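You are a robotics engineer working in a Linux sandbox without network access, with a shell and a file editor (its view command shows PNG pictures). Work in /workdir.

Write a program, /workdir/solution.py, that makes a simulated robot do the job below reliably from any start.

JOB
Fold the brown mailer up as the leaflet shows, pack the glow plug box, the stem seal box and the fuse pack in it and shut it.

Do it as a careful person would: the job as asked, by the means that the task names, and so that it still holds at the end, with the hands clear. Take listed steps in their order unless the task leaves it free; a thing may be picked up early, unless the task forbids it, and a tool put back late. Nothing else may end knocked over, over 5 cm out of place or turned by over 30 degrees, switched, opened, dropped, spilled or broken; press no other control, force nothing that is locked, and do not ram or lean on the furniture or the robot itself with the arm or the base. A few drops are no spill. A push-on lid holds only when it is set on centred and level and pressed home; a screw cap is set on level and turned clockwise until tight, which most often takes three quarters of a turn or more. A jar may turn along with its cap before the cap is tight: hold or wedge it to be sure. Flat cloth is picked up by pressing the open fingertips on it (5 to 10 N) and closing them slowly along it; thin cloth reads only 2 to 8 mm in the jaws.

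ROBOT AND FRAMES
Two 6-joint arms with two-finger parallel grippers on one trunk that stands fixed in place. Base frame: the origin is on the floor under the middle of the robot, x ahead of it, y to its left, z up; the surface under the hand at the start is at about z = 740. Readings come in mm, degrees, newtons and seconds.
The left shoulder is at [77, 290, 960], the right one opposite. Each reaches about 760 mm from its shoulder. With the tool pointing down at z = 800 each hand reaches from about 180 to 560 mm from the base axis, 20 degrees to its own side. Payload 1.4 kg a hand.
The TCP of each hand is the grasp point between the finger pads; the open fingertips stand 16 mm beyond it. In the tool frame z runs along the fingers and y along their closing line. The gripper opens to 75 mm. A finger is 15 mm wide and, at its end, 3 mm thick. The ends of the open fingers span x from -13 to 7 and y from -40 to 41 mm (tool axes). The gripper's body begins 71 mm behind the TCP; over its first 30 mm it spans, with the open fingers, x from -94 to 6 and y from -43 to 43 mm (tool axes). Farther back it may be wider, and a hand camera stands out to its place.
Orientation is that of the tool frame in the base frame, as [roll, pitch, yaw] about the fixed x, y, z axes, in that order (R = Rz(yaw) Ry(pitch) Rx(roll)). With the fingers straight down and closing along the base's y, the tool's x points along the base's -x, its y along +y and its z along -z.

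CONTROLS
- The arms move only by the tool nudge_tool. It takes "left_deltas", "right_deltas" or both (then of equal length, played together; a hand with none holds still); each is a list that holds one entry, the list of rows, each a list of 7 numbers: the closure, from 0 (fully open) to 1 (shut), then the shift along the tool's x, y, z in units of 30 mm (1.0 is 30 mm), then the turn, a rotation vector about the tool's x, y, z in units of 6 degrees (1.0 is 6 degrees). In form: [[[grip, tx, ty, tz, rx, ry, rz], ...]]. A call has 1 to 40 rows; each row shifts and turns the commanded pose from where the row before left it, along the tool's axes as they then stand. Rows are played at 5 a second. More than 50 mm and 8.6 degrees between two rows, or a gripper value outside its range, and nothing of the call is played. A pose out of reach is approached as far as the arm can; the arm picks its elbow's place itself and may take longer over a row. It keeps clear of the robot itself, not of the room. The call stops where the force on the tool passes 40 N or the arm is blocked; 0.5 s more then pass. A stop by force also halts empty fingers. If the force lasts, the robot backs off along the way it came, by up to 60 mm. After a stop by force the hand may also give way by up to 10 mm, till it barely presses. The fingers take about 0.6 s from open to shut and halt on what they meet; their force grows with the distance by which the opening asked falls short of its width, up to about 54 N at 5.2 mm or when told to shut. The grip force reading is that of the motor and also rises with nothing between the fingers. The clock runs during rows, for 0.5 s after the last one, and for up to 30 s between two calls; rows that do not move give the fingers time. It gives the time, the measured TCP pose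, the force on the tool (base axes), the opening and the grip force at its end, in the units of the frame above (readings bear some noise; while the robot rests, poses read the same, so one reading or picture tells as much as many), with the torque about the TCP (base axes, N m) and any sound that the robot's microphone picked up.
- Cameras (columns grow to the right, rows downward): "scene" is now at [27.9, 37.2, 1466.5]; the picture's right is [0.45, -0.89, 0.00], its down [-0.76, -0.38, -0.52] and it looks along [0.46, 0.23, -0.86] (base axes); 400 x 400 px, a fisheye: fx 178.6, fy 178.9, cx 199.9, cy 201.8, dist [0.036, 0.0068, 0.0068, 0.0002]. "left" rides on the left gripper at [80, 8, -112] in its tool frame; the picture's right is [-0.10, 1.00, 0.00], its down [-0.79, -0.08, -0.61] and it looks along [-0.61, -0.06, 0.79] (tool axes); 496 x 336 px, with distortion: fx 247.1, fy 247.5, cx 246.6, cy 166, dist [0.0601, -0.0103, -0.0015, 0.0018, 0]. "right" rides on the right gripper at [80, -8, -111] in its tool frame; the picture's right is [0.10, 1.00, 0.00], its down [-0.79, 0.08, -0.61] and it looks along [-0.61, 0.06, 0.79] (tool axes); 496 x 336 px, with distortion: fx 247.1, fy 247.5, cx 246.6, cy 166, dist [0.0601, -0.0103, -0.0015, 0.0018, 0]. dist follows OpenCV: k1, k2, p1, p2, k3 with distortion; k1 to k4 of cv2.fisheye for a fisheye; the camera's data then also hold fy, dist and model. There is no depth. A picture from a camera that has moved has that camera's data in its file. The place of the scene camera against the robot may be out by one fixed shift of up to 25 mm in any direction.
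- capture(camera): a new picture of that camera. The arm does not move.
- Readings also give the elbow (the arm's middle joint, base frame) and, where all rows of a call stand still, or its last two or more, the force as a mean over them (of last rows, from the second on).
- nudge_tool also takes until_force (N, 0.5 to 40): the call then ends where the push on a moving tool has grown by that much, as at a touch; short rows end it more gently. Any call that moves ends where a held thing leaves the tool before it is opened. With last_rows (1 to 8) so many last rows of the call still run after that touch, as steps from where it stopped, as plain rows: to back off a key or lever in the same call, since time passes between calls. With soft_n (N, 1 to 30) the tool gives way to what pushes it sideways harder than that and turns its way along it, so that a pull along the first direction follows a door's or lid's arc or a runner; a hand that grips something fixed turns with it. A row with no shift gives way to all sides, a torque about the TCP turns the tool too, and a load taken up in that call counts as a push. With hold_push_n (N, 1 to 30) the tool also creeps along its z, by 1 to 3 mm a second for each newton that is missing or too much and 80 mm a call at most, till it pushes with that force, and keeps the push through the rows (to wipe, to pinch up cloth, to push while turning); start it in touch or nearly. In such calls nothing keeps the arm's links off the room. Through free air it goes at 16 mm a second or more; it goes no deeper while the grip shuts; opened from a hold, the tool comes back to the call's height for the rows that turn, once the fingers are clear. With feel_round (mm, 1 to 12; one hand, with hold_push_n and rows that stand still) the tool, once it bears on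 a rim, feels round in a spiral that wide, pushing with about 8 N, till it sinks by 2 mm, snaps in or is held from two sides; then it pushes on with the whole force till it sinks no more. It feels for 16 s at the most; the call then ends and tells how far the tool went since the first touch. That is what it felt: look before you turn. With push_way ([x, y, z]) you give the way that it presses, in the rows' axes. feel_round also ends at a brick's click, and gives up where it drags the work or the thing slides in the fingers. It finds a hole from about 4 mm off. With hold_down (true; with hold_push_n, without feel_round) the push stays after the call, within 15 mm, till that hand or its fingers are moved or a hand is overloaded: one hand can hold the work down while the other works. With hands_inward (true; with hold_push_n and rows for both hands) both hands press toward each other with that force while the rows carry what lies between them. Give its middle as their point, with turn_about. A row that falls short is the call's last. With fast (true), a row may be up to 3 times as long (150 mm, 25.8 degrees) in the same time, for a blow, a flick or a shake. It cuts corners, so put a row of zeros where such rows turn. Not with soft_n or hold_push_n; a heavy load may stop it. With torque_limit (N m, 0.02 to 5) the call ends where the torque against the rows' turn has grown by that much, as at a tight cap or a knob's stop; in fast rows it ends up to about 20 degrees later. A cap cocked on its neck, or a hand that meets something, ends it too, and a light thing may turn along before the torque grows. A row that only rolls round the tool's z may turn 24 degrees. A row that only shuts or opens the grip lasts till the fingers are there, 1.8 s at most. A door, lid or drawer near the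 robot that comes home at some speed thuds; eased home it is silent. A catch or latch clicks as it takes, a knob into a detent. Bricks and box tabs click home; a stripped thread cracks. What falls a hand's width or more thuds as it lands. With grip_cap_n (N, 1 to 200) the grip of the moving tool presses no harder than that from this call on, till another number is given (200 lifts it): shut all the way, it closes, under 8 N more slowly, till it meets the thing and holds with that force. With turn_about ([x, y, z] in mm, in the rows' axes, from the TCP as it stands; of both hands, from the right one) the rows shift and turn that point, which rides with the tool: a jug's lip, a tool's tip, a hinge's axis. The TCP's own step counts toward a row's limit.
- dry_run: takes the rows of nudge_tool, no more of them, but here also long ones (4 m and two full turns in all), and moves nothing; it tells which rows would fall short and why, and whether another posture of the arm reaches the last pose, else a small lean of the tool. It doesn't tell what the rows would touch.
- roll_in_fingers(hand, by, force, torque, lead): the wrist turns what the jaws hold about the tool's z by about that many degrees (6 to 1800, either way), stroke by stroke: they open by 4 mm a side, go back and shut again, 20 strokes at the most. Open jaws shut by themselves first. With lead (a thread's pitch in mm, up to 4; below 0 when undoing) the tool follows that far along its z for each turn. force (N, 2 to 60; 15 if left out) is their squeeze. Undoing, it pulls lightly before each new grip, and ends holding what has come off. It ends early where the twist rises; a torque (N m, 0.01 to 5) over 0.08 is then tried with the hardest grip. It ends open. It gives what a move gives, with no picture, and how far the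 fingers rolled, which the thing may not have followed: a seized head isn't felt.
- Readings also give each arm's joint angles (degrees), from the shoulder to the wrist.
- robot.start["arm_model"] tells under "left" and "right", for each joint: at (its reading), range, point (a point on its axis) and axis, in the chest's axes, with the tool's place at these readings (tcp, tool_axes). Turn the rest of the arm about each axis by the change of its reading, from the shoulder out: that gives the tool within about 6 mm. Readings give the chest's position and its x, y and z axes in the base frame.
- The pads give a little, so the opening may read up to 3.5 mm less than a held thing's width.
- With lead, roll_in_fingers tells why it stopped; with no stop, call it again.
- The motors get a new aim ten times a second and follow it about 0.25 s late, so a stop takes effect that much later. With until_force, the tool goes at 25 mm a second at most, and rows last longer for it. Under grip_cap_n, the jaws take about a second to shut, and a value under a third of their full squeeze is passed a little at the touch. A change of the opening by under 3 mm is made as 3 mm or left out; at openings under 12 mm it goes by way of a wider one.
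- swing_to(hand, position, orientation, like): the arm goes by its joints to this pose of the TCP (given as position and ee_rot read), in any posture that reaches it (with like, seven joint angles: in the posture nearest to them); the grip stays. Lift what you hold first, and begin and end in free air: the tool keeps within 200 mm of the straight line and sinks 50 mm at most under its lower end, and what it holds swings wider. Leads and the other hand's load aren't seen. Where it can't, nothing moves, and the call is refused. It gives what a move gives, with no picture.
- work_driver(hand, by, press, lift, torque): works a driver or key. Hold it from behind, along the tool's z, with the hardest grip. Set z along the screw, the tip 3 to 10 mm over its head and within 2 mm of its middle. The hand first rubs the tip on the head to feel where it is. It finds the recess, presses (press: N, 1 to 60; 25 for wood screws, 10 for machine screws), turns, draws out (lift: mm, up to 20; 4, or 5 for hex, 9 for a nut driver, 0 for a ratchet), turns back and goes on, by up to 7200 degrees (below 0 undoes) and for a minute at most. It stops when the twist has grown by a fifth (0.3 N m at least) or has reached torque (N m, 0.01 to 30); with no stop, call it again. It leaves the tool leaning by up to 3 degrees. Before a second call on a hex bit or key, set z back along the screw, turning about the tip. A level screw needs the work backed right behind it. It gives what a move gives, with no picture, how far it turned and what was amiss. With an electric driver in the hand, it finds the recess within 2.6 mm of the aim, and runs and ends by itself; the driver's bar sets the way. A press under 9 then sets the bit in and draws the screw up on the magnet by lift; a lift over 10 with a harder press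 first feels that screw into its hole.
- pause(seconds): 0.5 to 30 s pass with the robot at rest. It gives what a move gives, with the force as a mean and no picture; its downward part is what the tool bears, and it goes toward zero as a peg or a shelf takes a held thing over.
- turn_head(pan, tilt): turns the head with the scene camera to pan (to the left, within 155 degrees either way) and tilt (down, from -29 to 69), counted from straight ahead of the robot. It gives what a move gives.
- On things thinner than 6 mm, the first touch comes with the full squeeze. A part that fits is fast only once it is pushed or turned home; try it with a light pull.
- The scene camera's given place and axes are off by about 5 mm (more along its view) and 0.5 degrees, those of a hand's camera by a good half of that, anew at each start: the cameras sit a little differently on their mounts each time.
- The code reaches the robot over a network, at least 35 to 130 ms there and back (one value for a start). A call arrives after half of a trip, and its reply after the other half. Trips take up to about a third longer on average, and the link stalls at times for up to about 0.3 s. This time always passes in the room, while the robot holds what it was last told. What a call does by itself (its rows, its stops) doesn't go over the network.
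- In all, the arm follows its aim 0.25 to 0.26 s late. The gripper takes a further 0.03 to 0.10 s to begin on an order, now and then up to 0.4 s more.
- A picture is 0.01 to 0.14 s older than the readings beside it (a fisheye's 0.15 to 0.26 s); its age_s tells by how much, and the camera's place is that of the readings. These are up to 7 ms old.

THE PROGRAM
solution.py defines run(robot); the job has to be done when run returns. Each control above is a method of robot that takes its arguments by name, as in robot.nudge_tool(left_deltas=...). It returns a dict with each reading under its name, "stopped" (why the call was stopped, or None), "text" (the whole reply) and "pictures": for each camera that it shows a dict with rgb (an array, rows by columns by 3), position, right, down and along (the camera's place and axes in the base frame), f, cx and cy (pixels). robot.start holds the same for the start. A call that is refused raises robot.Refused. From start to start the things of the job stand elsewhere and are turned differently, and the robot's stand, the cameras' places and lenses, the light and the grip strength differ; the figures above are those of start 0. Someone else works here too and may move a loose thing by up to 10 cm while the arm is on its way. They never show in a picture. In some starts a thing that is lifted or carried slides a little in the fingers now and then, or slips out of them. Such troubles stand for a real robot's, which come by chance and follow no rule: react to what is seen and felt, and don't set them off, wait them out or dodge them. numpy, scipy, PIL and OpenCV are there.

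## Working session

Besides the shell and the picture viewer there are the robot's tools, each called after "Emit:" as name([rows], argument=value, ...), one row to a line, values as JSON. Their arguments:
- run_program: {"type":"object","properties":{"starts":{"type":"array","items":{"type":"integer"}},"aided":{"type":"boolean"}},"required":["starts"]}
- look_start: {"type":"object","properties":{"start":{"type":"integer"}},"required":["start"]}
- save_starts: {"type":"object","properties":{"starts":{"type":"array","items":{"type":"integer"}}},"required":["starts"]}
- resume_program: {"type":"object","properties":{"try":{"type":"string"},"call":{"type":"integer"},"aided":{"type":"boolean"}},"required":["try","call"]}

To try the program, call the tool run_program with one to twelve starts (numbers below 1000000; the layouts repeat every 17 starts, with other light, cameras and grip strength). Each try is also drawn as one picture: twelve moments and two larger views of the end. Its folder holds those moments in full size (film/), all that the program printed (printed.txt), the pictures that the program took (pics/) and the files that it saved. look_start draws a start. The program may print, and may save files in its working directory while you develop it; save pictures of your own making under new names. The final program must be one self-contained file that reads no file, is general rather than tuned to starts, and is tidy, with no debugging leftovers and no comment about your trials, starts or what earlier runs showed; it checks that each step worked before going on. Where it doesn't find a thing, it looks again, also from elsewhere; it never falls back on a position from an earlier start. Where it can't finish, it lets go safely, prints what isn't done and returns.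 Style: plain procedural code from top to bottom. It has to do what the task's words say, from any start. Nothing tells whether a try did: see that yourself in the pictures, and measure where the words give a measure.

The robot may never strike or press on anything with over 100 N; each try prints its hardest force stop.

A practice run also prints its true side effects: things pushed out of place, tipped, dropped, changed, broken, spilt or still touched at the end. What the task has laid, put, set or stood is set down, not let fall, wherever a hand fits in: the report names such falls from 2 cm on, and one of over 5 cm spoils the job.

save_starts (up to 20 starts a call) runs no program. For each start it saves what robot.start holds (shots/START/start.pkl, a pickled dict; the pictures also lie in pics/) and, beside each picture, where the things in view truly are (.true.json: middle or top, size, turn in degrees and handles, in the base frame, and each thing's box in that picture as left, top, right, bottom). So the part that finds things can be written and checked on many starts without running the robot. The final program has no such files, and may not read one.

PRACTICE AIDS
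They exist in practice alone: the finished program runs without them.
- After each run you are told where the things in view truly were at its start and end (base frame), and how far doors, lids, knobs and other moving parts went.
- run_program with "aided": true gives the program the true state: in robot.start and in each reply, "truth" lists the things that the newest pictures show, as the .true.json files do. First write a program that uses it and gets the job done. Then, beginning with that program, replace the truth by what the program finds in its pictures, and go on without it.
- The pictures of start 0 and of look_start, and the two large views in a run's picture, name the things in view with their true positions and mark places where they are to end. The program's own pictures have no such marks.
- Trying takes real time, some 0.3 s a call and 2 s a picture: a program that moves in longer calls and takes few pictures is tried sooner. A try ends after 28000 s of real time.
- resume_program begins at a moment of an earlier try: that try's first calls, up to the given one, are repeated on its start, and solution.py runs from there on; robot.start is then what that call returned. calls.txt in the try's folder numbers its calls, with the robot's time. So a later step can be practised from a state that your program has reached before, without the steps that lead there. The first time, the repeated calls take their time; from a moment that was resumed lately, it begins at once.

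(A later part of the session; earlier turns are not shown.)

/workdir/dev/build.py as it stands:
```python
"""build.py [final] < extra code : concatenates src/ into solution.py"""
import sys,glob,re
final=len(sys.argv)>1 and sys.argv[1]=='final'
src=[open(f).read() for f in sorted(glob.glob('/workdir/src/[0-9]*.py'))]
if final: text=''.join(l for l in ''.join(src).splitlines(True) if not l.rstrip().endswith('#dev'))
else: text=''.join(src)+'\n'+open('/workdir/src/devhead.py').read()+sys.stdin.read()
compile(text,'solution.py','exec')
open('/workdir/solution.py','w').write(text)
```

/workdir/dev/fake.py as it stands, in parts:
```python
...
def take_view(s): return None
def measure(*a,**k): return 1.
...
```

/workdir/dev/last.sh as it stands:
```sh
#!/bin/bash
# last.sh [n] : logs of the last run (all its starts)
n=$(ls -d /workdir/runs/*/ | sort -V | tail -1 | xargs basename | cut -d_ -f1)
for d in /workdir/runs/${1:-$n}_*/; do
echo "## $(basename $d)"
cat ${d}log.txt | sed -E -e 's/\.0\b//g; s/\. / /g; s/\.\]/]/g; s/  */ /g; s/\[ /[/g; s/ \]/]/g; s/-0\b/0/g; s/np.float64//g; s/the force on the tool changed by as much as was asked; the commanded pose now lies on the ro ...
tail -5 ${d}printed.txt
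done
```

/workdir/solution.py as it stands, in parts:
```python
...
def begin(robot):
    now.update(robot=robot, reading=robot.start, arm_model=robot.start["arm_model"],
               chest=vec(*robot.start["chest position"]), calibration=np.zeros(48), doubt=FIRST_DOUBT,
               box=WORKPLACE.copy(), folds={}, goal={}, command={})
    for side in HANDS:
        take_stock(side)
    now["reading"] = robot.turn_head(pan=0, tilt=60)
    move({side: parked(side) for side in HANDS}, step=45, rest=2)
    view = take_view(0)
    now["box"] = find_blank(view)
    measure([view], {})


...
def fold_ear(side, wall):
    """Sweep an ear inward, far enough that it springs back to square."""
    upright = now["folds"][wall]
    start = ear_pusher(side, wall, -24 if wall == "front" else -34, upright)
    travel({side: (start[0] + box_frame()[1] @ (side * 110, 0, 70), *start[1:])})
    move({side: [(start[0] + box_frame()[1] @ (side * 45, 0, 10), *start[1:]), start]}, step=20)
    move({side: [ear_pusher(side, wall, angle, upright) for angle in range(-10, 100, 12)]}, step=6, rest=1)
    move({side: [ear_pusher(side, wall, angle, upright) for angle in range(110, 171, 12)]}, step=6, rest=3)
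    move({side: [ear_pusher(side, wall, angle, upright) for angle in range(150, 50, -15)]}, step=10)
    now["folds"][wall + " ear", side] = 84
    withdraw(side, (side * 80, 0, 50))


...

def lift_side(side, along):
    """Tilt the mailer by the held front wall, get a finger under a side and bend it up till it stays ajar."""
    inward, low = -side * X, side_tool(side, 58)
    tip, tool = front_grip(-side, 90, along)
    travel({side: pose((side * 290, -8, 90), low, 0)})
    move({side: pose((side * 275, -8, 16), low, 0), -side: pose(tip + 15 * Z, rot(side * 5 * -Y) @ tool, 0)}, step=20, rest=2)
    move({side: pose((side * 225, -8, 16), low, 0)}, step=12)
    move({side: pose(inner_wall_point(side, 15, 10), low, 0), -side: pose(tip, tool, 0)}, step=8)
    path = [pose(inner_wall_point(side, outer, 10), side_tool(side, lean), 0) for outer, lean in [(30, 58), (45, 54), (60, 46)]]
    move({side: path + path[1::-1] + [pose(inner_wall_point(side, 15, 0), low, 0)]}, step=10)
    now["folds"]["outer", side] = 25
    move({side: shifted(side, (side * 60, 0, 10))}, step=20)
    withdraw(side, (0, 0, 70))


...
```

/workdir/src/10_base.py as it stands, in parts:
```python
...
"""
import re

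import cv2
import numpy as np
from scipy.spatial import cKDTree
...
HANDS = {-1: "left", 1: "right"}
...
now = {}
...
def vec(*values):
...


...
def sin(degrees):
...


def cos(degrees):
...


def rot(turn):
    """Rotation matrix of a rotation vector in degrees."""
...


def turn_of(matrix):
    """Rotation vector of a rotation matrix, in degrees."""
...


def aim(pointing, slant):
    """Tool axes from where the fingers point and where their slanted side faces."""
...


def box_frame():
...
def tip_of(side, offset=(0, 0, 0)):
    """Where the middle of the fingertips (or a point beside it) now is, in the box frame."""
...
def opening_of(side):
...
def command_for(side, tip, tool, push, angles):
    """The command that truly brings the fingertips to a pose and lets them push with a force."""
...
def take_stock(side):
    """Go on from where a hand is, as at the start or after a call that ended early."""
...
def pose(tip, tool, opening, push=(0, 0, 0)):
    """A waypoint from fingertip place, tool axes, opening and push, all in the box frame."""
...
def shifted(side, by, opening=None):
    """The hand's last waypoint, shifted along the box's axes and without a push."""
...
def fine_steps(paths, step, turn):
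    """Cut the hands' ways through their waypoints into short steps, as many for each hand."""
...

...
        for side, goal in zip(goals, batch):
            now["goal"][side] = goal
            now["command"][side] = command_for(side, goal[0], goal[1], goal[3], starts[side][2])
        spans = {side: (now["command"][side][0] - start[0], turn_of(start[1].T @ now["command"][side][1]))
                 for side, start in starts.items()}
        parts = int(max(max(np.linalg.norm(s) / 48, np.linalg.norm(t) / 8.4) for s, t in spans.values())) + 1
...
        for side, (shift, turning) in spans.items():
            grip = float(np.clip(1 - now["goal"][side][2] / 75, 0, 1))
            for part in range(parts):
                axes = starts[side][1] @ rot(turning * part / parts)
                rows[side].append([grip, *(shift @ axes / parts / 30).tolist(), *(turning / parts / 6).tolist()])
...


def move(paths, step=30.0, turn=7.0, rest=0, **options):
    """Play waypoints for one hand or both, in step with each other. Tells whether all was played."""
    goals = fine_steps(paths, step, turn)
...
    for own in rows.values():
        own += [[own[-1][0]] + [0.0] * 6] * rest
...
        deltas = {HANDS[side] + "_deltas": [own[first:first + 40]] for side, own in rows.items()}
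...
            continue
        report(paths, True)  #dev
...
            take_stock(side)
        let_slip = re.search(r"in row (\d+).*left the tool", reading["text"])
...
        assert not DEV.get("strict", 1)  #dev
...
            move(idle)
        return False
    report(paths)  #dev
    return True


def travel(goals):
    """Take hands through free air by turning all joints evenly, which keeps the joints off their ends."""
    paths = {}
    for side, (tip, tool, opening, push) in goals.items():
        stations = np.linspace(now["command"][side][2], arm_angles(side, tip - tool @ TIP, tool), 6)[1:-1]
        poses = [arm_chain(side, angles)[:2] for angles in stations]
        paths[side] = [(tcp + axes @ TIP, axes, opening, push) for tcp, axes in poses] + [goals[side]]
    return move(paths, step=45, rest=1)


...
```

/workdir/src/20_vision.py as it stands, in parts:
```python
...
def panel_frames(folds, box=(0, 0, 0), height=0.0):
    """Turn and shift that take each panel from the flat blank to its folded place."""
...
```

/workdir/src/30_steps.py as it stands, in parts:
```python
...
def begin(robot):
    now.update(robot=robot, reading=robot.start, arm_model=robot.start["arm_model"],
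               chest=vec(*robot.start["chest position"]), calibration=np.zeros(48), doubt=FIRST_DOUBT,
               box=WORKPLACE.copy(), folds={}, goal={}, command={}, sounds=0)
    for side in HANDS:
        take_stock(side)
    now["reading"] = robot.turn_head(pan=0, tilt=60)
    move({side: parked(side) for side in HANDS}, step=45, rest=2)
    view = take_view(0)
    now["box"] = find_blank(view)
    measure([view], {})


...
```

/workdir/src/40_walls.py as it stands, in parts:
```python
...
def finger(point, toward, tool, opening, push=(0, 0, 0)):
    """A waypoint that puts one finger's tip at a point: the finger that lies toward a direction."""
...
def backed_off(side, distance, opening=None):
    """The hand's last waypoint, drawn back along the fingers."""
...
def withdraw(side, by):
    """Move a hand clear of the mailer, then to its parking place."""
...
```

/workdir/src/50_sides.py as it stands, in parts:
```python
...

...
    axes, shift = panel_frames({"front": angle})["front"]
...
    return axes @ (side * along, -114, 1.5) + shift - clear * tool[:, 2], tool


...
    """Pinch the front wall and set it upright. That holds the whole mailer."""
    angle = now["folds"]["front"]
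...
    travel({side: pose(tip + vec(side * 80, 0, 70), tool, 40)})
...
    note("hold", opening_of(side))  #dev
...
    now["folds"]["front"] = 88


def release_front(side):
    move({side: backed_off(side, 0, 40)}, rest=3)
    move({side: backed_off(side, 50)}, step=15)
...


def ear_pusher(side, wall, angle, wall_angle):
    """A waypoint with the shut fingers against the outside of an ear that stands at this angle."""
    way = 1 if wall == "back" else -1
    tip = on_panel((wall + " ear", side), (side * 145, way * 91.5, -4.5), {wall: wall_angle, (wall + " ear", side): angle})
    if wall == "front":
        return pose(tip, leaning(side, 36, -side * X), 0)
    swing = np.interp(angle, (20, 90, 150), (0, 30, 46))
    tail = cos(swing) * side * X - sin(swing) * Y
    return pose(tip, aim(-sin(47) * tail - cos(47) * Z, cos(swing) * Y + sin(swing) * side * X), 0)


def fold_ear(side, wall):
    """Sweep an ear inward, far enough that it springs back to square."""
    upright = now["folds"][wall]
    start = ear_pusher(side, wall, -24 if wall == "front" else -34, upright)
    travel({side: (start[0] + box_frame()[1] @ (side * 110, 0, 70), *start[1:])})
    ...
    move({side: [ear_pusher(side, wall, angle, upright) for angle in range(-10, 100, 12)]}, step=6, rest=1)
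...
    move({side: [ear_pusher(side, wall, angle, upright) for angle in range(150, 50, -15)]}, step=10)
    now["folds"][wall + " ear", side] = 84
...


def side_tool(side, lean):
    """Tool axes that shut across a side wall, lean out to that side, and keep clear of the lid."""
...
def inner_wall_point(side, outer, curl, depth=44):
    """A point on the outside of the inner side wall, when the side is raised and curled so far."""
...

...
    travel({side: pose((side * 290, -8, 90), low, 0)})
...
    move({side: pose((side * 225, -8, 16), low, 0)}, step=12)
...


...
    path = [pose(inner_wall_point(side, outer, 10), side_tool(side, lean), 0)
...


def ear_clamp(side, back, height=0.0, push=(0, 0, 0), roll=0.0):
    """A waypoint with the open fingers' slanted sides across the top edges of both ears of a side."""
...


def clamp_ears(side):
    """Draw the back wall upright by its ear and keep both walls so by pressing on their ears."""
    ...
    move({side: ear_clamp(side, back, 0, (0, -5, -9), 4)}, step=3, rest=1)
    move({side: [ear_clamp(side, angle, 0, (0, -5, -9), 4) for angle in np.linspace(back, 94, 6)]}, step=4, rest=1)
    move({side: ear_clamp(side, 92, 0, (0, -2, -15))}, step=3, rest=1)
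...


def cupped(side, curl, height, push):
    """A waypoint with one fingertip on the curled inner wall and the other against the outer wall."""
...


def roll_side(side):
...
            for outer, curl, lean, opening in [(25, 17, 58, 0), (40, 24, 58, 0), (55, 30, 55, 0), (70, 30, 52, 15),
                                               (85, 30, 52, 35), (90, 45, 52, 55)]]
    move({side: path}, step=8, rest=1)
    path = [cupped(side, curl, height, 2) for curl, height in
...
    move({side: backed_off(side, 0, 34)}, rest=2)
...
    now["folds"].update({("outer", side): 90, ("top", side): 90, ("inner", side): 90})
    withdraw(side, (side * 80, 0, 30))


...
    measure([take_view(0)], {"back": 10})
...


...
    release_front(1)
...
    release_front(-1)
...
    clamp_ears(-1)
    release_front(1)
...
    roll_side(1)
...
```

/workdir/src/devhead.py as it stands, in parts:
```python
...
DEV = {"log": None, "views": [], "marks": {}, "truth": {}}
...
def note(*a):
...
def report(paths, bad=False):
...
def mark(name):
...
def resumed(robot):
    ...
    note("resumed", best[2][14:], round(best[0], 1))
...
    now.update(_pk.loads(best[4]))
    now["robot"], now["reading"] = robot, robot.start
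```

```bash
cd /workdir
python3 - <<'E'
s=open('src/10_base.py').read()
i=s.index('def move(');j=s.index('def travel(')
s=s[:i]+'''def rows_for(goals):
    """Each hand's rows for these steps, and for each row the number of its step."""
    rows, steps = {side: [] for side in goals}, []
    for number, batch in enumerate(zip(*goals.values())):
        starts = {side: now["command"][side] for side in goals}
        for side, goal in zip(goals, batch):
            now["goal"][side] = goal
            now["command"][side] = command_for(side, goal[0], goal[1], goal[3], starts[side][2])
        spans = {side: (now["command"][side][0] - start[0], turn_of(start[1].T @ now["command"][side][1]))
                 for side, start in starts.items()}
        parts = int(max(max(np.linalg.norm(s) / 48, np.linalg.norm(t) / 8.4) for s, t in spans.values())) + 1
        steps += [number] * parts
        for side, (shift, turning) in spans.items():
            grip = float(np.clip(1 - now["goal"][side][2] / 75, 0, 1))
            for part in range(parts):
                axes = starts[side][1] @ rot(turning * part / parts)
                rows[side].append([grip, *(shift @ axes / parts / 30).tolist(), *(turning / parts / 6).tolist()])
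    return rows, steps


def move(paths, step=30.0, turn=7.0, rest=0, **options):
    """Play waypoints for one hand or both, in step with each other. Tells whether all was played."""
    goals = fine_steps(paths, step, turn)
    rows, steps = rows_for(goals)
    steps += steps[-1:] * rest
    for own in rows.values():
        own += [[own[-1][0]] + [0.0] * 6] * rest
    for first in range(0, len(steps), 40):
        deltas = {HANDS[side] + "_deltas": [own[first:first + 40]] for side, own in rows.items()}
        reading = now["reading"] = now["robot"].nudge_tool(**deltas, **options)
        now["sounds"] += reading["text"].count("click")
        if not reading["stopped"] and "short by" not in reading["text"]:
            continue
        report(paths, True)  #dev
        idle = {side: now["goal"][side] for side in HANDS if side not in paths}
        for side in HANDS if reading["stopped"] else paths:
            take_stock(side)
        let_slip = re.search(r"in row (\\d+).*left the tool", reading["text"])
        if let_slip:
            reached = steps[first + int(let_slip[1]) - 1]
            return move({**idle, **{side: own[reached:] for side, own in goals.items()}}, step, turn, rest, **options)
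        assert not DEV.get("strict", 1)  #dev
        if any(goal[3].any() for goal in idle.values()):
            move(idle)
        return False
    report(paths)  #dev
    return True


'''+s[j:]
s=s.replace('import cv2\n','import re\n\nimport cv2\n')
open('src/10_base.py','w').write(s)

s=open('src/30_steps.py').read()
s=s.replace('folds={}, goal={}, command={})','folds={}, goal={}, command={}, sounds=0)')
open('src/30_steps.py','w').write(s)
s=open('src/devhead.py').read()
s=s.replace('    now.update(_pk.loads(best[4]))','    now["sounds"] = 0\n    now.update(_pk.loads(best[4]))')
open('src/devhead.py','w').write(s)

s=open('src/50_sides.py').read()
i=s.index('def front_grip');j=s.index('def ear_pusher')
s=s[:i]+'''def front_grip(side, angle, along, lean, clear=0.0):
    """Fingertip place and tool axes for pinching the front wall's top edge on one side of its middle."""
    axes, shift = panel_frames({"front": angle})["front"]
    tool = aim(axes @ (-side * sin(lean), cos(lean), 0), -side * X)
    return axes @ (side * along, -114, 1.5) + shift - clear * tool[:, 2], tool


def hold_front(side, along=70, lean=28):
    """Pinch the front wall and set it upright. That holds the whole mailer."""
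    angle = now["folds"]["front"]
    tip, tool = front_grip(side, angle, along, lean, 45)
    travel({side: pose(tip + vec(side * 80, 0, 70), tool, 40)})
    move({side: [pose(tip, tool, 40), pose(*front_grip(side, angle, along, lean), 40)]}, step=12, rest=1)
    move({side: pose(*front_grip(side, angle, along, lean), 0)}, rest=4)
    note("hold", opening_of(side))  #dev
    move({side: pose(*front_grip(side, 90, along, lean), 0)}, turn=4, rest=1)
    now["folds"]["front"] = 88


def release_front(side):
    move({side: backed_off(side, 0, 40)}, rest=3)
    move({side: backed_off(side, 50)}, step=15)
    withdraw(side, (side * 60, 0, 60))


'''+s[j:]
s=s.replace('''    move({side: [ear_pusher(side, wall, angle, upright) for angle in range(110, 171, 12)]}, step=6, rest=3)
''','''    yielded = upright if wall == "front" else upright - 8
    move({side: [ear_pusher(side, wall, angle, yielded) for angle in range(114, 175, 12)]}, step=6, rest=3)
''')
i=s.index('def lift_side');j=s.index('def ear_clamp')
s=s[:i]+'''def scoop_side(side):
    """Tilt the mailer by the held front wall and get a finger under the side that hangs free."""
    low, held = side_tool(side, 58), now["goal"][-side]
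    tilted = held[0] + 15 * Z, rot(box_frame()[1] @ (-5 * side * Y)) @ held[1], *held[2:]
    travel({side: pose((side * 290, -8, 90), low, 0)})
    move({side: pose((side * 275, -8, 16), low, 0), -side: tilted}, step=20, rest=2)
    move({side: pose((side * 225, -8, 16), low, 0)}, step=12)
    move({side: pose(inner_wall_point(side, 15, 10), low, 0), -side: held}, step=8)


def raise_side(side):
    """Bend a side up to the ears, so that it stays half raised."""
    path = [pose(inner_wall_point(side, outer, 10), side_tool(side, lean), 0)
            for outer, lean in [(30, 58), (45, 56), (60, 54), (75, 52), (90, 52)]]
    move({side: path + path[-2::-1]}, step=10)
    now["folds"]["outer", side] = 45
    move({side: shifted(side, (side * 50, 0, 0))}, step=20)
    withdraw(side, (side * 20, 0, 70))


'''+s[j:]
i=s.index('def roll_side')
s=s[:i]+'''def roll_side(side):
    """With a finger under a side, raise it, roll its inner half over the ears and press the tabs home."""
    path = [finger(inner_wall_point(side, outer, curl), -side * X, side_tool(side, lean), opening)
            for outer, curl, lean, opening in [(25, 17, 58, 0), (40, 24, 58, 0), (55, 30, 55, 0), (70, 30, 52, 15),
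                                               (85, 30, 52, 35), (90, 45, 52, 55)]]
    move({side: path}, step=8, rest=1)
    path = [cupped(side, curl, height, 2) for curl, height in
            [(60, 55), (75, 52), (90, 50), (105, 47), (120, 43), (135, 38), (150, 33), (165, 28)]]
    move({side: path}, step=4, rest=1)
    move({side: pose((side * 99.6, -8, 24), side_tool(side, 0), 0)}, step=5, rest=5)
    note("side pinch", opening_of(side))  #dev
    move({side: backed_off(side, 0, 34)}, rest=2)
    move({side: shifted(side, (0, -15, 80))}, step=15)
    now["folds"].update({("outer", side): 90, ("top", side): 90, ("inner", side): 90})
    withdraw(side, (side * 80, 0, 30))


def fold_ears(side):
    hold_front(-side)
    fold_ear(side, "front")
    measure([take_view(0)], {"back": 10})
    fold_ear(side, "back")


def fold_sides():
    fold_ears(-1)
    release_front(1)
    fold_ears(1)
    scoop_side(1)
    raise_side(1)
    release_front(-1)
    measure([take_view(0)], {"back": 10, "front": 5, ("outer", 1): 10})
    mark("ears")  #dev
    hold_front(1, 50, 15)
    clamp_ears(-1)
    release_front(1)
    low = side_tool(1, 58)
    travel({1: pose((290, -8, 90), low, 0)})
    move({1: [pose((280, -8, 28), low, 0), pose((225, -8, 28), low, 0)]}, step=15)
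    roll_side(1)
    move({-1: shifted(-1, (-10, 0, 30))}, step=10)
    withdraw(-1, (-80, 0, 40))
    measure([take_view(0)], {"back": 5})
    mark("first side")  #dev
    hold_front(1)
    scoop_side(-1)
    roll_side(-1)
    release_front(1)
    measure([take_view(0)], {"back": 5})
'''
open('src/50_sides.py','w').write(s)
E
cd dev; python3 - <<'E'
from fake import *
start((395,-2,-93),{'front':75,'back':64})
fold_sides()
E
cd ..; python3 dev/build.py <<'E'
def run(robot):
    resumed(robot)
    fold_sides()
    mark("sides")
E
```

```text
hold_front:18  r front:5fin-
hold_front:20  r front:6fin+
fold_ear:47  l front ear-:5fin+
fold_ear:49  l front:0fin- front ear-:6fin-
fold_ear:50  l front:3fin- front ear-:5fin-
withdraw:77  l m13j3
fold_ear:45  l m7j3
fold_ear:46  l m12j3
fold_ear:47  l back ear-:2fin-
fold_ear:49  l front ear-:7body wing-:0body
fold_ear:50  l wing-:7body
withdraw:77  l m13j3
withdraw:77  r m13j3
hold_front:16  l m14j3
hold_front:18  l front:5fin-
hold_front:20  l front:5fin-
fold_ear:47  r front ear+:5fin-
fold_ear:49  r front:0fin+ front ear+:6fin+
fold_ear:50  r front:3fin+ front ear+:5fin+
withdraw:77  r m13j3
fold_ear:45  r m14j3
fold_ear:47  r back ear+:2fin+
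fold_ear:49  r front ear+:7body wing+:0body
fold_ear:50  r wing+:7body
withdraw:77  r m13j3
scoop_side:74  l front:5fin-
withdraw:77  r m13j3
withdraw:77  l m13j3
-- ears
hold_front:16  r m14j3
clamp_ears:98  l m14j3
clamp_ears:101  l back ear-:5fin-
clamp_ears:102  l back ear-:5fin-
withdraw:77  r m13j3
roll_side:119  r inner+:0fin+
roll_side:122  r inner+:2fin- front ear+:4fin+
roll_side:123  r front ear+:0fin- back ear+:5fin-
withdraw:77  r m13j3
fold_sides:154  l wing-:5fin-
withdraw:76  l wing-:5fin-
withdraw:77  l m13j3
-- first side
hold_front:17  r inner+:7fin-
hold_front:18  r front:5fin- top+:7fin- inner+:7fin-
hold_front:20  r front:5fin- top+:7fin- inner+:7fin-
scoop_side:74  r front:5fin- top+:7fin- inner+:7fin-
roll_side:122  l front ear-:4fin-
roll_side:123  l front ear-:0fin- back ear-:6fin+
withdraw:77  l m13j3
release_front:25  r top+:7fin- inner+:7fin-
withdraw:77  r m13j3
```

Emit:
resume_program(try="036_start0", call=111, aided=true)

```text
start 0: the program crashed; ended at 467 s after 73 calls; force stops 1, the hardest at 43 N; side effects: parts mailer right roll is still touched; parts mailer left front ear is still touched; parts mailer right inner is still touched; picture: runs/042_start0/film.png
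truly, at the start (base frame, mm): brown mailer middle [425.0, 25.0, 741.0], turned -102.0 degrees; glow plug box middle [462.0, 378.0, 748.0], turned -87.0 degrees; brown mailer inside top [428.0, 24.0, 743.0], turned -102.0 degrees; stem seal box middle [365.0, -343.0, 748.0], turned 170.0 degrees; fuse pack middle [514.0, -360.0, 748.0], turned 35.0 degrees; brown mailer right inner wall middle [380.0, -190.0, 741.0], turned to 0.0 degrees (shut 90.0, open 0.0); brown mailer right wall top middle [388.0, -151.0, 741.0], turned to 0.0 degrees (shut 90.0, open 0.0); brown mailer left front ear middle [356.0, 170.0, 741.0], turned to -0.0 degrees (shut 90.0, open 0.0); brown mailer front wall middle [329.0, 45.0, 741.0], turned to 0.0 degrees (shut 90.0, open 0.0); brown mailer right outer wall middle [396.0, -112.0, 741.0], turned to 0.0 degrees (shut 90.0, open 0.0); brown mailer right front ear middle [304.0, -80.0, 741.0], turned to -0.0 degrees (shut 90.0, open 0.0); brown mailer left outer wall middle [453.0, 162.0, 741.0], turned to 0.0 degrees (shut 90.0, open 0.0); brown mailer right back ear middle [493.0, -120.0, 741.0], turned to 0.0 degrees (shut 90.0, open 0.0); brown mailer left wall top middle [461.0, 201.0, 741.0], turned to 0.0 degrees (shut 90.0, open 0.0); brown mailer left inner wall middle [469.0, 239.0, 741.0], turned to 0.0 degrees (shut 90.0, open 0.0); brown mailer left back ear middle [545.0, 130.0, 741.0], turned to 0.0 degrees (shut 90.0, open 0.0)
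truly, at the end (base frame, mm): brown mailer middle [413.0, 15.0, 765.0], turned -88.0 degrees; glow plug box middle [462.0, 378.0, 748.0], turned -87.0 degrees; brown mailer inside top [417.0, 15.0, 766.0], turned -88.0 degrees; stem seal box middle [365.0, -343.0, 748.0], turned 170.0 degrees; fuse pack middle [514.0, -360.0, 748.0], turned 35.0 degrees; brown mailer right wall top middle [416.0, -80.0, 864.0], turned to -20.4 degrees (shut 90.0, open 0.0); brown mailer right outer wall middle [417.0, -82.0, 825.0], turned to 82.4 degrees (shut 90.0, open 0.0); brown mailer right front ear middle [384.0, -76.0, 821.0], turned to 89.6 degrees (shut 90.0, open 0.0); brown mailer right inner wall middle [417.0, -99.0, 899.0], turned to -15.5 degrees (shut 90.0, open 0.0); brown mailer front wall middle [353.0, 21.0, 800.0], turned to 92.1 degrees (shut 90.0, open 0.0); brown mailer left lid wing middle [469.0, 163.0, 867.0], turned to -1.4 degrees (shut 90.0, open 0.0); brown mailer left outer wall middle [408.0, 152.0, 742.0], turned to 13.1 degrees (shut 90.0, open 0.0); brown mailer back wall middle [474.0, 25.0, 801.0], turned to 90.9 degrees (shut 90.0, open 0.0); brown mailer lid middle [473.0, 47.0, 894.0], turned to -1.3 degrees (shut 90.0, open 0.0); brown mailer right lid wing middle [475.0, -69.0, 922.0], turned to 3.1 degrees (shut 90.0, open 0.0); brown mailer left wall top middle [407.0, 192.0, 742.0], turned to -0.0 degrees (shut 90.0, open 0.0)
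truly, parts that move: brown mailer right inner wall turns from 90 (shut) to 0 (open) degrees: 0 at the start, -15.5 to 7.1 on the way, -15.5 at the end; brown mailer right wall top turns from 90 (shut) to 0 (open) degrees: 0 at the start, -22.6 to 7.8 on the way, -20.4 at the end; brown mailer left front ear turns from 90 (shut) to 0 (open) degrees: -0 at the start, -0 to -0 on the way, -0 at the end; brown mailer front wall turns from 90 (shut) to 0 (open) degrees: 0 at the start, 0 to 92.2 on the way, 92.1 at the end; brown mailer right outer wall turns from 90 (shut) to 0 (open) degrees: 0 at the start, 0 to 82.7 on the way, 82.4 at the end; brown mailer right front ear turns from 90 (shut) to 0 (open) degrees: -0 at the start, -0 to 166.5 on the way, 89.6 at the end; brown mailer left outer wall turns from 90 (shut) to 0 (open) degrees: 0 at the start, 0 to 13.3 on the way, 13.1 at the end; brown mailer right back ear turns from 90 (shut) to 0 (open) degrees: 0 at the start, 0 to 166.3 on the way, 87.7 at the end
Traceback (most recent call last):
  File "solution.py", line 981, in run
    fold_sides()
    ~~~~~~~~~~^^
  File "solution.py", line 928, in fold_sides
    roll_side(1)
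    ~~~~~~~~~^^^
  File "solution.py", line 897, in roll_side
    move({side: path}, step=4, rest=1)
    ~~~~^^^^^^^^^^^^^^^^^^^^^^^^^^^^^^
  File "solution.py", line 236, in move
    assert not DEV.get("strict", 1)  #dev
           ^^^^^^^^^^^^^^^^^^^^^^^^
AssertionError
```

```bash
cd /workdir; dev/last.sh | grep -v "travel\|withdraw\|release_\|hold_front" | cut -c1-250
```

```text
## 042_start0
resumed 036_start0/marks.pkl 1
hold 2.5
279 fold_ear l[-139 -89 33] e[0 -3 3] F[1 0 -1] o0 | box(403,-2,-94 z1 t1) B=68 F=88 Rbe=11
284 fold_ear l[-104 -20 34] e[-4 -3 1] F[3 3 -3] o0 | box(405,-6,-95) B=68 F=88 Rbe=11
288 fold_ear l[-60 -45 32] e[-5 7 0] F[2 -5 1] o0 | box(394,-5,-93) B=68 F=89 Rbe=11
291 fold_ear l[-129 -25 32] e[-2 1 -1] F[-1 -3 3] o0 | box(394,-4,-93) B=68 F=89 Rbe=11
measured [391.9 -1.1 -92.6] {'back': 69} 181 of 303
303 fold_ear l[-138 98 19] e[-4 -3 0] F[1 -3 -1] o0 | box(395,-4,-93) B=68 F=90 Rfe=5
308 fold_ear l[-103 26 44] e[-3 -3 -2] F[1 -2 2] o0 | box(393,-3,-93) B=73 F=90 Lbe=90 Rfe=5
312 fold_ear l[-57 63 33] e[-2 -4 0] F[2 3 -3] o0 | box(397,-4,-93) B=54 F=89 Lbe=158 Rfe=5
316 fold_ear l[-130 44 43] e[-2 6 1] F[-1 2 -2] o0 | box(397,-4,-93) B=55 F=89 Lbe=83 Rfe=5
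hold 2.4
348 fold_ear r[140 -91 33] e[1 -4 2] F[-1 1 -1] o0 | box(400,-4,-93) B=58 F=89 Lbe=83 Rfe=5
353 fold_ear r[103 -22 35] e[3 -5 2] F[-3 3 -3] o0 | box(403,-2,-91) B=58 F=89 Lbe=83 Rfe=95
357 fold_ear r[59 -45 34] e[4 7 2] F[0 -5 1] o0 | box(399,-3,-94) B=59 F=88 Lbe=83 Rfe=166
360 fold_ear r[129 -26 33] e[1 0 0] F[2 -2 2] o0 | box(399,-3,-93) B=59 F=88 Lbe=83 Rfe=90
measured [396.8 0.6 -93.3] {'back': 61} 172 of 308
372 fold_ear r[136 100 18] e[2 -3 5] F[0 1 -2] o0 | box(399,-3,-93) B=59 F=88 Rbe=12
377 fold_ear r[102 33 50] e[2 -3 0] F[-2 -3 3] o0 | box(399,-3,-93) B=66 F=88 Rbe=93
381 fold_ear r[57 65 34] e[2 -6 2] F[-2 3 -3] o0 | box(400,-2,-93) B=52 F=88 Rbe=166
384 fold_ear r[129 49 49] e[1 4 4] F[0 2 -1] o0 | box(400,-2,-93) B=54 F=88 Rbe=88
394 scoop_side r[278 -9 18] e[3 -1 2] F[0 1 -3] o0 l[-73 -67 68] e[-5 0 -1] F[-1 1 0] o2 | box(397,-1,-92 z11 t5) B=54 F=85 Lo=3 Rbe=88
395 scoop_side r[226 -11 18] e[1 -3 2] F[-2 -2 4] o0 | box(398,0,-92 z11 t5) B=54 F=85 Lo=3 Rbe=88 Ri=2 Ro=4 Rt=2
397 scoop_side r[223 -8 41] e[2 0 1] F[-2 0 4] o0 l[-66 -66 57] e[1 1 3] F[2 2 -1] o2 | box(399,-4,-92 z2 t1) B=55 F=89 Rbe=88 Ri=7 Ro=15 Rt=8
405 raise_side r[209 -10 70] e[2 -2 1] F[1 2 -2] o0 | box(398,-2,-93) B=55 F=89 Rbe=88 Ro=38
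406 raise_side r[259 -5 71] e[2 3 2] F[2 2 -1] o0 | box(398,-2,-93) B=55 F=89 Rbe=88 Ro=38
measured [394.4 1 -92.6] {'back': 56, 'front': 88, 'outer+': 40} 237 of 370
=== MARK ears t 420.6 box(398,-2,-93) Ro=38
hold 2.5
438 clamp_ears l[-77 39 85] e[-1 -2 1] F[0 1 -2] o75 | box(401,-2,-92 z2 t2) B=57 F=87 Lbe=83 Ro=38
440 clamp_ears l[-76 39 76] e[-1 -2 -1] F[0 -1 -12] o75 | box(401,-2,-92 z2 t2) B=54 F=87 Lbe=87 Ro=38
444 clamp_ears l[-75 -11 72] e[0 -5 -2] F[1 -5 -8] o75 | box(401,-3,-92 z2 t1) B=92 F=87 Lbe=90 Ro=38
445 clamp_ears l[-75 -10 70] e[0 -6 -2] F[3 2 -17] o75 | box(401,-4,-92 z2 t1) B=92 F=88 Lbe=88 Ro=38
460 fold_sides r[225 -14 30] e[0 -6 2] F[-2 -3 3] o0 | box(402,-4,-92) B=92 F=88 Lbe=88 Ro=38
466 roll_side r[97 -2 99] e[10 6 8] F[-33 4 -16] o54 | box(410,11,-89 z24 t13) B=92 F=92 Lbe=120 Lo=13 lid=-2 Ri=-14 Ro=83 Rt=-23
467 roll_side r[99 5 98] e[4 13 66] F[-6 -2 0] o62 | box(413,15,-88 z24 t13) B=91 F=92 Lbe=103 Lo=13 Ri=-15 Rw=2 Ro=82 Rt=-21 stops so far: 1, the hardest at 43 N stopped in row 3 (right hand): the force on the tool passed its limit at 43 N (the read
    ~~~~^^^^^^^^^^^^^^^^^^^^^^^^^^^^^^
  File "solution.py", line 236, in move
    assert not DEV.get("strict", 1)  #dev
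           ^^^^^^^^^^^^^^^^^^^^^^^^
AssertionError
```

```bash
cd /workdir; python3 - <<'E'
s=open('src/50_sides.py').read()
old=s[s.index('    move({side: [ear_clamp(side, angle, 0, (0, -5, -9), 4)'):s.index('def cupped')]
new='''    move({side: [ear_clamp(side, angle, 0, (0, -4, -9), 4) for angle in np.linspace(back, 94, 6)]}, step=4, rest=1)
    wanted, angle = tip_of(side)[1] + 5.5, 92
    for _ in range(5):
        move({side: ear_clamp(side, angle, 0, -9 * Z, 4)}, step=3, rest=1)
        miss = wanted - tip_of(side)[1]
        if miss < 1:
            break
        angle -= miss / 1.5
    move({side: ear_clamp(side, angle, 0, -14 * Z)}, step=3, rest=1)
    now["folds"]["back"] = 87


'''
s=s.replace(old,new)
s=s.replace('''    mark("ears")  #dev
''','''    mark("ears")  #dev
    fold_sides2()  #dev
def fold_sides2():  #dev
''')
open('src/50_sides.py','w').write(s)
E
grep -n pause runs/042_start0/calls.txt | tail -1
python3 dev/build.py <<'E'
def run(robot):
    resumed(robot)
    fold_sides2()
    mark("sides")
E
```

```text
167:167 420.6 s pause
```

Emit:
resume_program(try="042_start0", call=167, aided=true)

```text
start 0: the program ran to its end; ended at 542 s after 51 calls; force stops 0; side effects: none; picture: runs/043_start0/film.png
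truly, at the start (base frame, mm): brown mailer middle [425.0, 25.0, 741.0], turned -102.0 degrees; glow plug box middle [462.0, 378.0, 748.0], turned -87.0 degrees; brown mailer inside top [428.0, 24.0, 743.0], turned -102.0 degrees; stem seal box middle [365.0, -343.0, 748.0], turned 170.0 degrees; fuse pack middle [514.0, -360.0, 748.0], turned 35.0 degrees; brown mailer right inner wall middle [380.0, -190.0, 741.0], turned to 0.0 degrees (shut 90.0, open 0.0); brown mailer right wall top middle [388.0, -151.0, 741.0], turned to 0.0 degrees (shut 90.0, open 0.0); brown mailer left front ear middle [356.0, 170.0, 741.0], turned to -0.0 degrees (shut 90.0, open 0.0); brown mailer front wall middle [329.0, 45.0, 741.0], turned to 0.0 degrees (shut 90.0, open 0.0); brown mailer right outer wall middle [396.0, -112.0, 741.0], turned to 0.0 degrees (shut 90.0, open 0.0); brown mailer right front ear middle [304.0, -80.0, 741.0], turned to -0.0 degrees (shut 90.0, open 0.0); brown mailer left outer wall middle [453.0, 162.0, 741.0], turned to 0.0 degrees (shut 90.0, open 0.0); brown mailer right back ear middle [493.0, -120.0, 741.0], turned to 0.0 degrees (shut 90.0, open 0.0); brown mailer left wall top middle [461.0, 201.0, 741.0], turned to 0.0 degrees (shut 90.0, open 0.0); brown mailer left inner wall middle [469.0, 239.0, 741.0], turned to 0.0 degrees (shut 90.0, open 0.0); brown mailer left back ear middle [545.0, 130.0, 741.0], turned to 0.0 degrees (shut 90.0, open 0.0)
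truly, at the end (base frame, mm): brown mailer middle [421.0, -7.0, 741.0], turned -90.0 degrees; glow plug box middle [462.0, 378.0, 748.0], turned -87.0 degrees; brown mailer inside top [425.0, -7.0, 743.0], turned -90.0 degrees; stem seal box middle [365.0, -343.0, 748.0], turned 170.0 degrees; fuse pack middle [514.0, -360.0, 748.0], turned 35.0 degrees; brown mailer left inner wall middle [420.0, 212.0, 742.0], turned to 0.0 degrees (shut 90.0, open 0.0); brown mailer left wall top middle [420.0, 173.0, 742.0], turned to -0.0 degrees (shut 90.0, open 0.0); brown mailer right inner wall middle [421.0, -126.0, 827.0], turned to 33.7 degrees (shut 90.0, open 0.0)
truly, parts that move: brown mailer right inner wall turns from 90 (shut) to 0 (open) degrees: 0 at the start, 0 to 63.2 on the way, 33.7 at the end; brown mailer right wall top turns from 90 (shut) to 0 (open) degrees: 0 at the start, 0 to 99.1 on the way, 57.1 at the end; brown mailer left front ear turns from 90 (shut) to 0 (open) degrees: -0 at the start, -0 to -0 on the way, -0 at the end; brown mailer front wall turns from 90 (shut) to 0 (open) degrees: 0 at the start, 0 to 91.6 on the way, 75.6 at the end; brown mailer right outer wall turns from 90 (shut) to 0 (open) degrees: 0 at the start, 0 to 90.3 on the way, 50.9 at the end; brown mailer right front ear turns from 90 (shut) to 0 (open) degrees: -0 at the start, -0 to -0 on the way, -0 at the end; brown mailer left outer wall turns from 90 (shut) to 0 (open) degrees: 0 at the start, 0 to 3.3 on the way, 0 at the end; brown mailer right back ear turns from 90 (shut) to 0 (open) degrees: 0 at the start, 0 to 166.3 on the way, 87.7 at the end
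```

```bash
cd /workdir; dev/last.sh | grep -v "travel\|withdraw\|release_\|hold_front" | cut -c1-270
```

```text
## 043_start0
resumed 042_start0/marks.pkl 0.8
hold 2.5
438 clamp_ears l[-77 39 86] e[-1 -2 1] F[0 0 -2] o75 | box(401,-2,-92) B=57 F=88 Lbe=83 Rbe=88 Ro=38
440 clamp_ears l[-76 39 75] e[-1 -2 -1] F[1 -1 -11] o75 | box(401,-2,-92) B=54 F=88 Lbe=87 Rbe=88 Ro=38
444 clamp_ears l[-76 -10 71] e[-1 -4 -3] F[2 -1 -9] o75 | box(401,-2,-92) B=92 F=88 Lbe=89 Rbe=88 Ro=38
445 clamp_ears l[-76 -8 72] e[-1 -4 -3] F[0 4 -8] o75 | box(401,-2,-93) B=92 F=88 Lbe=89 Rbe=88 Ro=38
446 clamp_ears l[-76 -5 73] e[-1 -3 -3] F[1 5 -11] o75 | box(401,-2,-93) B=90 F=88 Lbe=89 Rbe=88 Ro=38
447 clamp_ears l[-75 -8 70] e[0 -6 -3] F[6 0 -18] o75 | box(401,-3,-92) B=92 F=88 Lbe=88 Rbe=88 Ro=38
462 fold_sides2 r[225 -15 30] e[0 -7 2] F[-1 -2 3] o0 | box(401,-3,-92) B=91 F=90 Lbe=88 Rbe=88 Ro=38
468 roll_side r[88 -12 97] e[1 -4 5] F[-2 0 -5] o55 | box(401,-3,-92) B=91 F=90 Lbe=88 Rbe=90 Ri=14 Ro=90 Rt=25
472 roll_side r[90 -4 45] e[-4 4 13] F[-1 0 -1] o31 | box(402,-2,-92) B=91 F=90 Lbe=89 Rbe=90 Ri=42 Ro=90 Rt=99 stopped in row 16 (right hand): the held thing left the tool; the commanded pose is now the measured one
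474 move l[-75 -6 70] e[0 -4 -3] F[5 1 -19] o75 r[94 -4 36] e[-1 4 4] F[-3 1 -12] o23 | box(402,-2,-92) B=91 F=90 Lbe=90 Rbe=90 Ri=61 Ro=90 Rt=99
476 roll_side r[95 -3 34] e[-4 5 10] F[-6 5 -24] o21 | box(402,-2,-92) B=91 F=90 Lbe=90 Rbe=90 Ri=63 Ro=90 Rt=98
side pinch 20.8
477 roll_side r[96 -5 27] e[-4 3 3] F[0 1 -2] o34 | box(402,-2,-92) B=91 F=90 Lbe=91 Rbe=90 Ri=62 Ro=89 Rt=98
479 roll_side r[99 -21 102] e[-1 2 -2] F[0 0 2] o34 | box(402,-3,-93) B=91 F=90 Lbe=91 Rbe=88 Ri=36 Ro=56 Rt=62
485 fold_sides2 l[-87 0 95] e[-2 2 -7] F[-1 0 2] o75 | box(401,-1,-94) B=75 F=76 Lbe=78 Rbe=88 Ri=34
measured [399.6 0.4 -92.9] {'back': 76} 162 of 228
=== MARK first side t 491.8 box(401,-1,-94) Ri=34 Ro=51 Rt=57
hold 1.6
508 scoop_side l[-278 -9 15] e[-3 -1 -1] F[1 0 -2] o0 r[60 -57 73] e[-10 5 4] F[3 -1 -2] o2 | box(406,-7,-93) B=91 F=92 Ri=45 Ro=78 Rt=64
509 scoop_side l[-227 -12 14] e[-2 -4 -2] F[2 -2 2] o0 | box(406,-7,-93) B=91 F=92 Lbe=78 Ri=45 Ro=78 Rt=64
510 scoop_side l[-223 -7 39] e[-2 1 -1] F[1 -1 3] o0 r[60 -60 67] e[-10 1 13] F[-8 3 -29] o2 | box(406,-8,-93) B=91 F=92 Lbe=78 Ri=45 Ro=78 Rt=65
516 roll_side l[-88 -10 90] e[-1 -2 -1] F[0 -1 -1] o55 | box(406,-8,-93) B=91 F=92 Lbe=78 Ri=45 Ro=78 Rt=65
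521 roll_side l[-92 -9 32] e[2 -1 0] F[-1 1 -2] o22 | box(406,-7,-93) B=91 F=92 Lbe=78 Ri=45 Ro=78 Rt=65
523 roll_side l[-100 -7 30] e[0 1 6] F[4 6 -21] o2 | box(409,0,-92) B=91 F=92 Lbe=78 Ri=45 Ro=78 Rt=65
side pinch 2.1
524 roll_side l[-102 -10 22] e[-2 -2 -2] F[1 2 -1] o34 | box(409,0,-92) B=91 F=92 Lbe=78 Ri=45 Ro=78 Rt=65
526 roll_side l[-98 -21 100] e[1 2 -4] F[1 0 3] o34 | box(409,0,-92) B=91 F=92 Lbe=78 Ri=45 Ro=78 Rt=65
measured [417.1 -2.8 -90] {'back': 75} 97 of 204
=== MARK sides t 541.5 box(421,-7,-90) Ri=34 Rt=57
```

```bash
cd /workdir; python3 - <<'E'
s=open('src/50_sides.py').read()
old=s[s.index('            [(60, 55), (75, 52), (90, 50), (105, 47), (120, 43), (135, 38)'):s.index('    note("side pinch"')]
new='''            [(60, 55), (75, 52), (90, 50), (105, 47), (120, 43), (135, 38), (150, 33)]]
    move({side: path}, step=4, rest=1)
    mark("cupped")  #dev
    roll_side2(side)  #dev
def roll_side2(side):  #dev
    level = side_tool(side, -2)
    move({side: [pose((side * 86, -8, 26), level, 36), pose((side * 85, -8, 12), level, 39)]}, step=4, rest=1)
    take_view(side); take_view(-side)  #dev
    move({side: pose((side * 92, -8, 12), level, 25)}, step=3, rest=2)
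    move({side: pose((side * 99.6, -8, 12), level, 0)}, step=3, rest=5)
    take_view(side)  #dev
'''
s=s.replace(old,new)
s=s.replace('''    withdraw(-1, (-80, 0, 40))
''','''    withdraw(-1, (-80, 0, 40))
    assert now["sounds"]  #dev
''')
open('src/50_sides.py','w').write(s)
E
python3 dev/build.py <<'E'
def run(robot):
    resumed(robot)
    fold_sides2()
    mark("sides")
E
python3 - <<'E'
import json,glob
for f in sorted(glob.glob('/workdir/shots/0/**/*scene*.true.json',recursive=True))[:1]:
    for t in json.load(open(f)) if isinstance(json.load(open(f)),list) else json.load(open(f)).get('things',[]):
        if 'right' in t['name']: print({k:v for k,v in t.items() if k not in('box',)})
E
```

```text
{'name': 'brown mailer right inner wall', 'centre': [380.0, -190.0, 741.0], 'handles': [[374.0, -217.0, 741.0]], 'moves': 'turns', 'axis': [-0.98, 0.2, 0.0], 'pivot': [387.0, -154.0, 741.0], 'now': 0.0, 'shut_open': [90.0, 0.0]}
{'name': 'brown mailer right wall top', 'centre': [388.0, -151.0, 741.0], 'moves': 'turns', 'axis': [-0.98, 0.2, 0.0], 'pivot': [388.0, -148.0, 741.0], 'now': 0.0, 'shut_open': [90.0, 0.0]}
{'name': 'brown mailer right outer wall', 'centre': [396.0, -112.0, 741.0], 'moves': 'turns', 'axis': [-0.98, 0.2, 0.0], 'pivot': [403.0, -76.0, 741.0], 'now': 0.0, 'shut_open': [90.0, 0.0]}
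{'name': 'brown mailer right front ear', 'centre': [304.0, -80.0, 741.0], 'handles': [[303.0, -102.0, 741.0]], 'moves': 'turns', 'axis': [-0.98, 0.2, 0.0], 'pivot': [307.0, -53.0, 741.0], 'now': -0.0, 'shut_open': [90.0, 0.0]}
{'name': 'brown mailer right back ear', 'centre': [493.0, -120.0, 741.0], 'handles': [[485.0, -140.0, 741.0]], 'moves': 'turns', 'axis': [-0.98, 0.2, 0.0], 'pivot': [501.0, -93.0, 741.0], 'now': 0.0, 'shut_open': [90.0, 0.0]}
```

Emit:
resume_program(try="042_start0", call=167, aided=true)

```text
start 0: the program crashed; ended at 497 s after 35 calls; force stops 0; side effects: none; picture: runs/044_start0/film.png
truly, at the start (base frame, mm): brown mailer middle [425.0, 25.0, 741.0], turned -102.0 degrees; glow plug box middle [462.0, 378.0, 748.0], turned -87.0 degrees; brown mailer inside top [428.0, 24.0, 743.0], turned -102.0 degrees; stem seal box middle [365.0, -343.0, 748.0], turned 170.0 degrees; fuse pack middle [514.0, -360.0, 748.0], turned 35.0 degrees; brown mailer right inner wall middle [380.0, -190.0, 741.0], turned to 0.0 degrees (shut 90.0, open 0.0); brown mailer right wall top middle [388.0, -151.0, 741.0], turned to 0.0 degrees (shut 90.0, open 0.0); brown mailer left front ear middle [356.0, 170.0, 741.0], turned to -0.0 degrees (shut 90.0, open 0.0); brown mailer front wall middle [329.0, 45.0, 741.0], turned to 0.0 degrees (shut 90.0, open 0.0); brown mailer right outer wall middle [396.0, -112.0, 741.0], turned to 0.0 degrees (shut 90.0, open 0.0); brown mailer right front ear middle [304.0, -80.0, 741.0], turned to -0.0 degrees (shut 90.0, open 0.0); brown mailer left outer wall middle [453.0, 162.0, 741.0], turned to 0.0 degrees (shut 90.0, open 0.0); brown mailer right back ear middle [493.0, -120.0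, 741.0], turned to 0.0 degrees (shut 90.0, open 0.0); brown mailer left wall top middle [461.0, 201.0, 741.0], turned to 0.0 degrees (shut 90.0, open 0.0); brown mailer left inner wall middle [469.0, 239.0, 741.0], turned to 0.0 degrees (shut 90.0, open 0.0); brown mailer left back ear middle [545.0, 130.0, 741.0], turned to 0.0 degrees (shut 90.0, open 0.0)
truly, at the end (base frame, mm): brown mailer middle [402.0, 1.0, 741.0], turned -93.0 degrees; glow plug box middle [462.0, 378.0, 748.0], turned -87.0 degrees; brown mailer inside top [406.0, 1.0, 743.0], turned -93.0 degrees; stem seal box middle [365.0, -343.0, 748.0], turned 170.0 degrees; fuse pack middle [514.0, -360.0, 748.0], turned 35.0 degrees; brown mailer left inner wall middle [415.0, 220.0, 742.0], turned to 0.0 degrees (shut 90.0, open 0.0); brown mailer right lid wing middle [457.0, -121.0, 875.0], turned to 0.0 degrees (shut 90.0, open 0.0); brown mailer left front ear middle [370.0, 105.0, 780.0], turned to 87.0 degrees (shut 90.0, open 0.0); brown mailer left lid wing middle [471.0, 117.0, 875.0], turned to -0.1 degrees (shut 90.0, open 0.0)
truly, parts that move: brown mailer right inner wall turns from 90 (shut) to 0 (open) degrees: 0 at the start, 0 to 111.5 on the way, 107.6 at the end; brown mailer right wall top turns from 90 (shut) to 0 (open) degrees: 0 at the start, 0 to 99.2 on the way, 69.5 at the end; brown mailer left front ear turns from 90 (shut) to 0 (open) degrees: -0 at the start, -0 to 96.8 on the way, 87 at the end; brown mailer front wall turns from 90 (shut) to 0 (open) degrees: 0 at the start, 0 to 88.7 on the way, 82.9 at the end; brown mailer right outer wall turns from 90 (shut) to 0 (open) degrees: 0 at the start, 0 to 90.4 on the way, 89.8 at the end; brown mailer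 right front ear turns from 90 (shut) to 0 (open) degrees: -0 at the start, -0 to 90 on the way, 89.6 at the end; brown mailer left outer wall turns from 90 (shut) to 0 (open) degrees: 0 at the start, 0 to 0.9 on the way, 0.5 at the end; brown mailer right back ear turns from 90 (shut) to 0 (open) degrees: 0 at the start, 0 to 0 on the way, 0 at the end
Traceback (most recent call last):
  File "solution.py", line 999, in run
    fold_sides2()
    ~~~~~~~~~~~^^
  File "solution.py", line 948, in fold_sides2
    assert now["sounds"]  #dev
           ~~~^^^^^^^^^^
AssertionError
```

```bash
cd /workdir; dev/last.sh | grep -v "travel\|withdraw\|release_\|hold_front\|clamp_e" | cut -c1-270; ls runs/044*/pics
```

```text
## 044_start0
resumed 042_start0/marks.pkl 0.8
hold 2.5
461 fold_sides2 r[225 -14 31] e[0 -6 3] F[-1 -2 3] o0 | box(402,-4,-92) B=91 F=88 Lbe=90 Ro=37
467 roll_side r[89 -13 98] e[1 -5 6] F[-6 3 -10] o55 | box(402,-4,-92) B=91 F=88 Lbe=90 Ri=14 Ro=90
472 roll_side r[90 -4 45] e[1 4 8] F[-1 1 -2] o31 | box(403,-2,-92) B=91 F=88 Lbe=91 Ri=42 Ro=90 stopped in row 16 (right hand): the held thing left the tool; the commanded pose is now the measured one
473 move l[-74 -7 70] e[1 -5 -3] F[3 7 -19] o75 r[89 -4 40] e[0 4 3] F[-5 1 -6] o31 | box(403,-2,-92) B=91 F=88 Lbe=91 Ri=47 Ro=90
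=== MARK cupped t 474.1 box(403,-2,-92) B=91 F=88 Lbe=92 Ri=47 Ro=90
477 roll_side2 r[87 -6 13] e[2 2 1] F[-3 0 -2] o38 | box(403,-2,-92) B=91 F=88 Lbe=92 Ri=57 Ro=90
479 roll_side2 r[94 -7 13] e[2 1 1] F[-1 0 0] o25 | box(404,-1,-92) B=90 F=88 Lbe=93 Lfe=94 Rfe=90 Ri=86 Ro=90 Rt=82 stopped in row 4 (right hand): the held thing left the tool; the commanded pose is now the measured one
480 move l[-74 -6 70] e[1 -4 -3] F[4 1 -16] o75 r[93 -7 12] e[1 1 0] F[0 0 0] o25 | box(404,-1,-92) B=90 F=89 Lbe=93 Lfe=94 Rfe=90 Ri=86 Ro=89 Rt=82
483 roll_side2 r[99 -7 12] e[0 1 0] F[1 -2 -2] o9 | box(404,0,-92) B=90 F=89 Lbe=94 Lfe=96 Rfe=90 Ri=111 Ro=90 Rt=69
side pinch 8.8
484 roll_side2 r[99 -7 12] e[0 1 0] F[-3 2 -1] o34 | box(404,0,-92) B=90 F=89 Lbe=94 Lfe=97 Rfe=90 Ri=108 Ro=90 Rt=70
486 roll_side2 r[98 -21 90] e[-1 2 -2] F[-1 -1 2] o34 | box(404,0,-92) B=90 F=89 Lbe=94 Lfe=97 Rfe=90 Ri=108 Ro=90 Rt=70
492 fold_sides2 l[-86 0 95] e[-1 2 -8] F[-1 -3 2] o75 | box(402,1,-93) B=90 F=83 Lbe=83 Lfe=87 Ri=108 Rt=70
    ~~~~~~~~~~~^^
  File "solution.py", line 948, in fold_sides2
    assert now["sounds"]  #dev
           ~~~^^^^^^^^^^
AssertionError
238_right.json
238_right.png
239_left.json
239_left.png
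243_right.json
243_right.png
```

```bash
cd /workdir; python3 - <<'E'
from PIL import Image
a=[Image.open(f'runs/044_start0/pics/{n}.png') for n in('238_right','239_left','243_right')]
m=Image.new('RGB',(1488,336))
for i,x in enumerate(a): m.paste(x,(496*i,0))
m.save('tmp/m.png')
E
grep -n pause runs/044_start0/calls.txt | tail -1; tail -12 runs/044_start0/calls.txt; grep -i -c "sound\|heard" runs/044_start0/log.txt
```

```text
188:188 474.1 s pause
191 477.1 s capture
192 478.7 s nudge_tool
193 480.3 s nudge_tool
194 482.6 s nudge_tool
195 482.7 s capture
196 484.1 s nudge_tool
197 485.9 s nudge_tool
198 487.6 s nudge_tool
199 490.4 s nudge_tool
200 491.8 s nudge_tool
201 493.4 s nudge_tool
202 497.2 s nudge_tool
0
```

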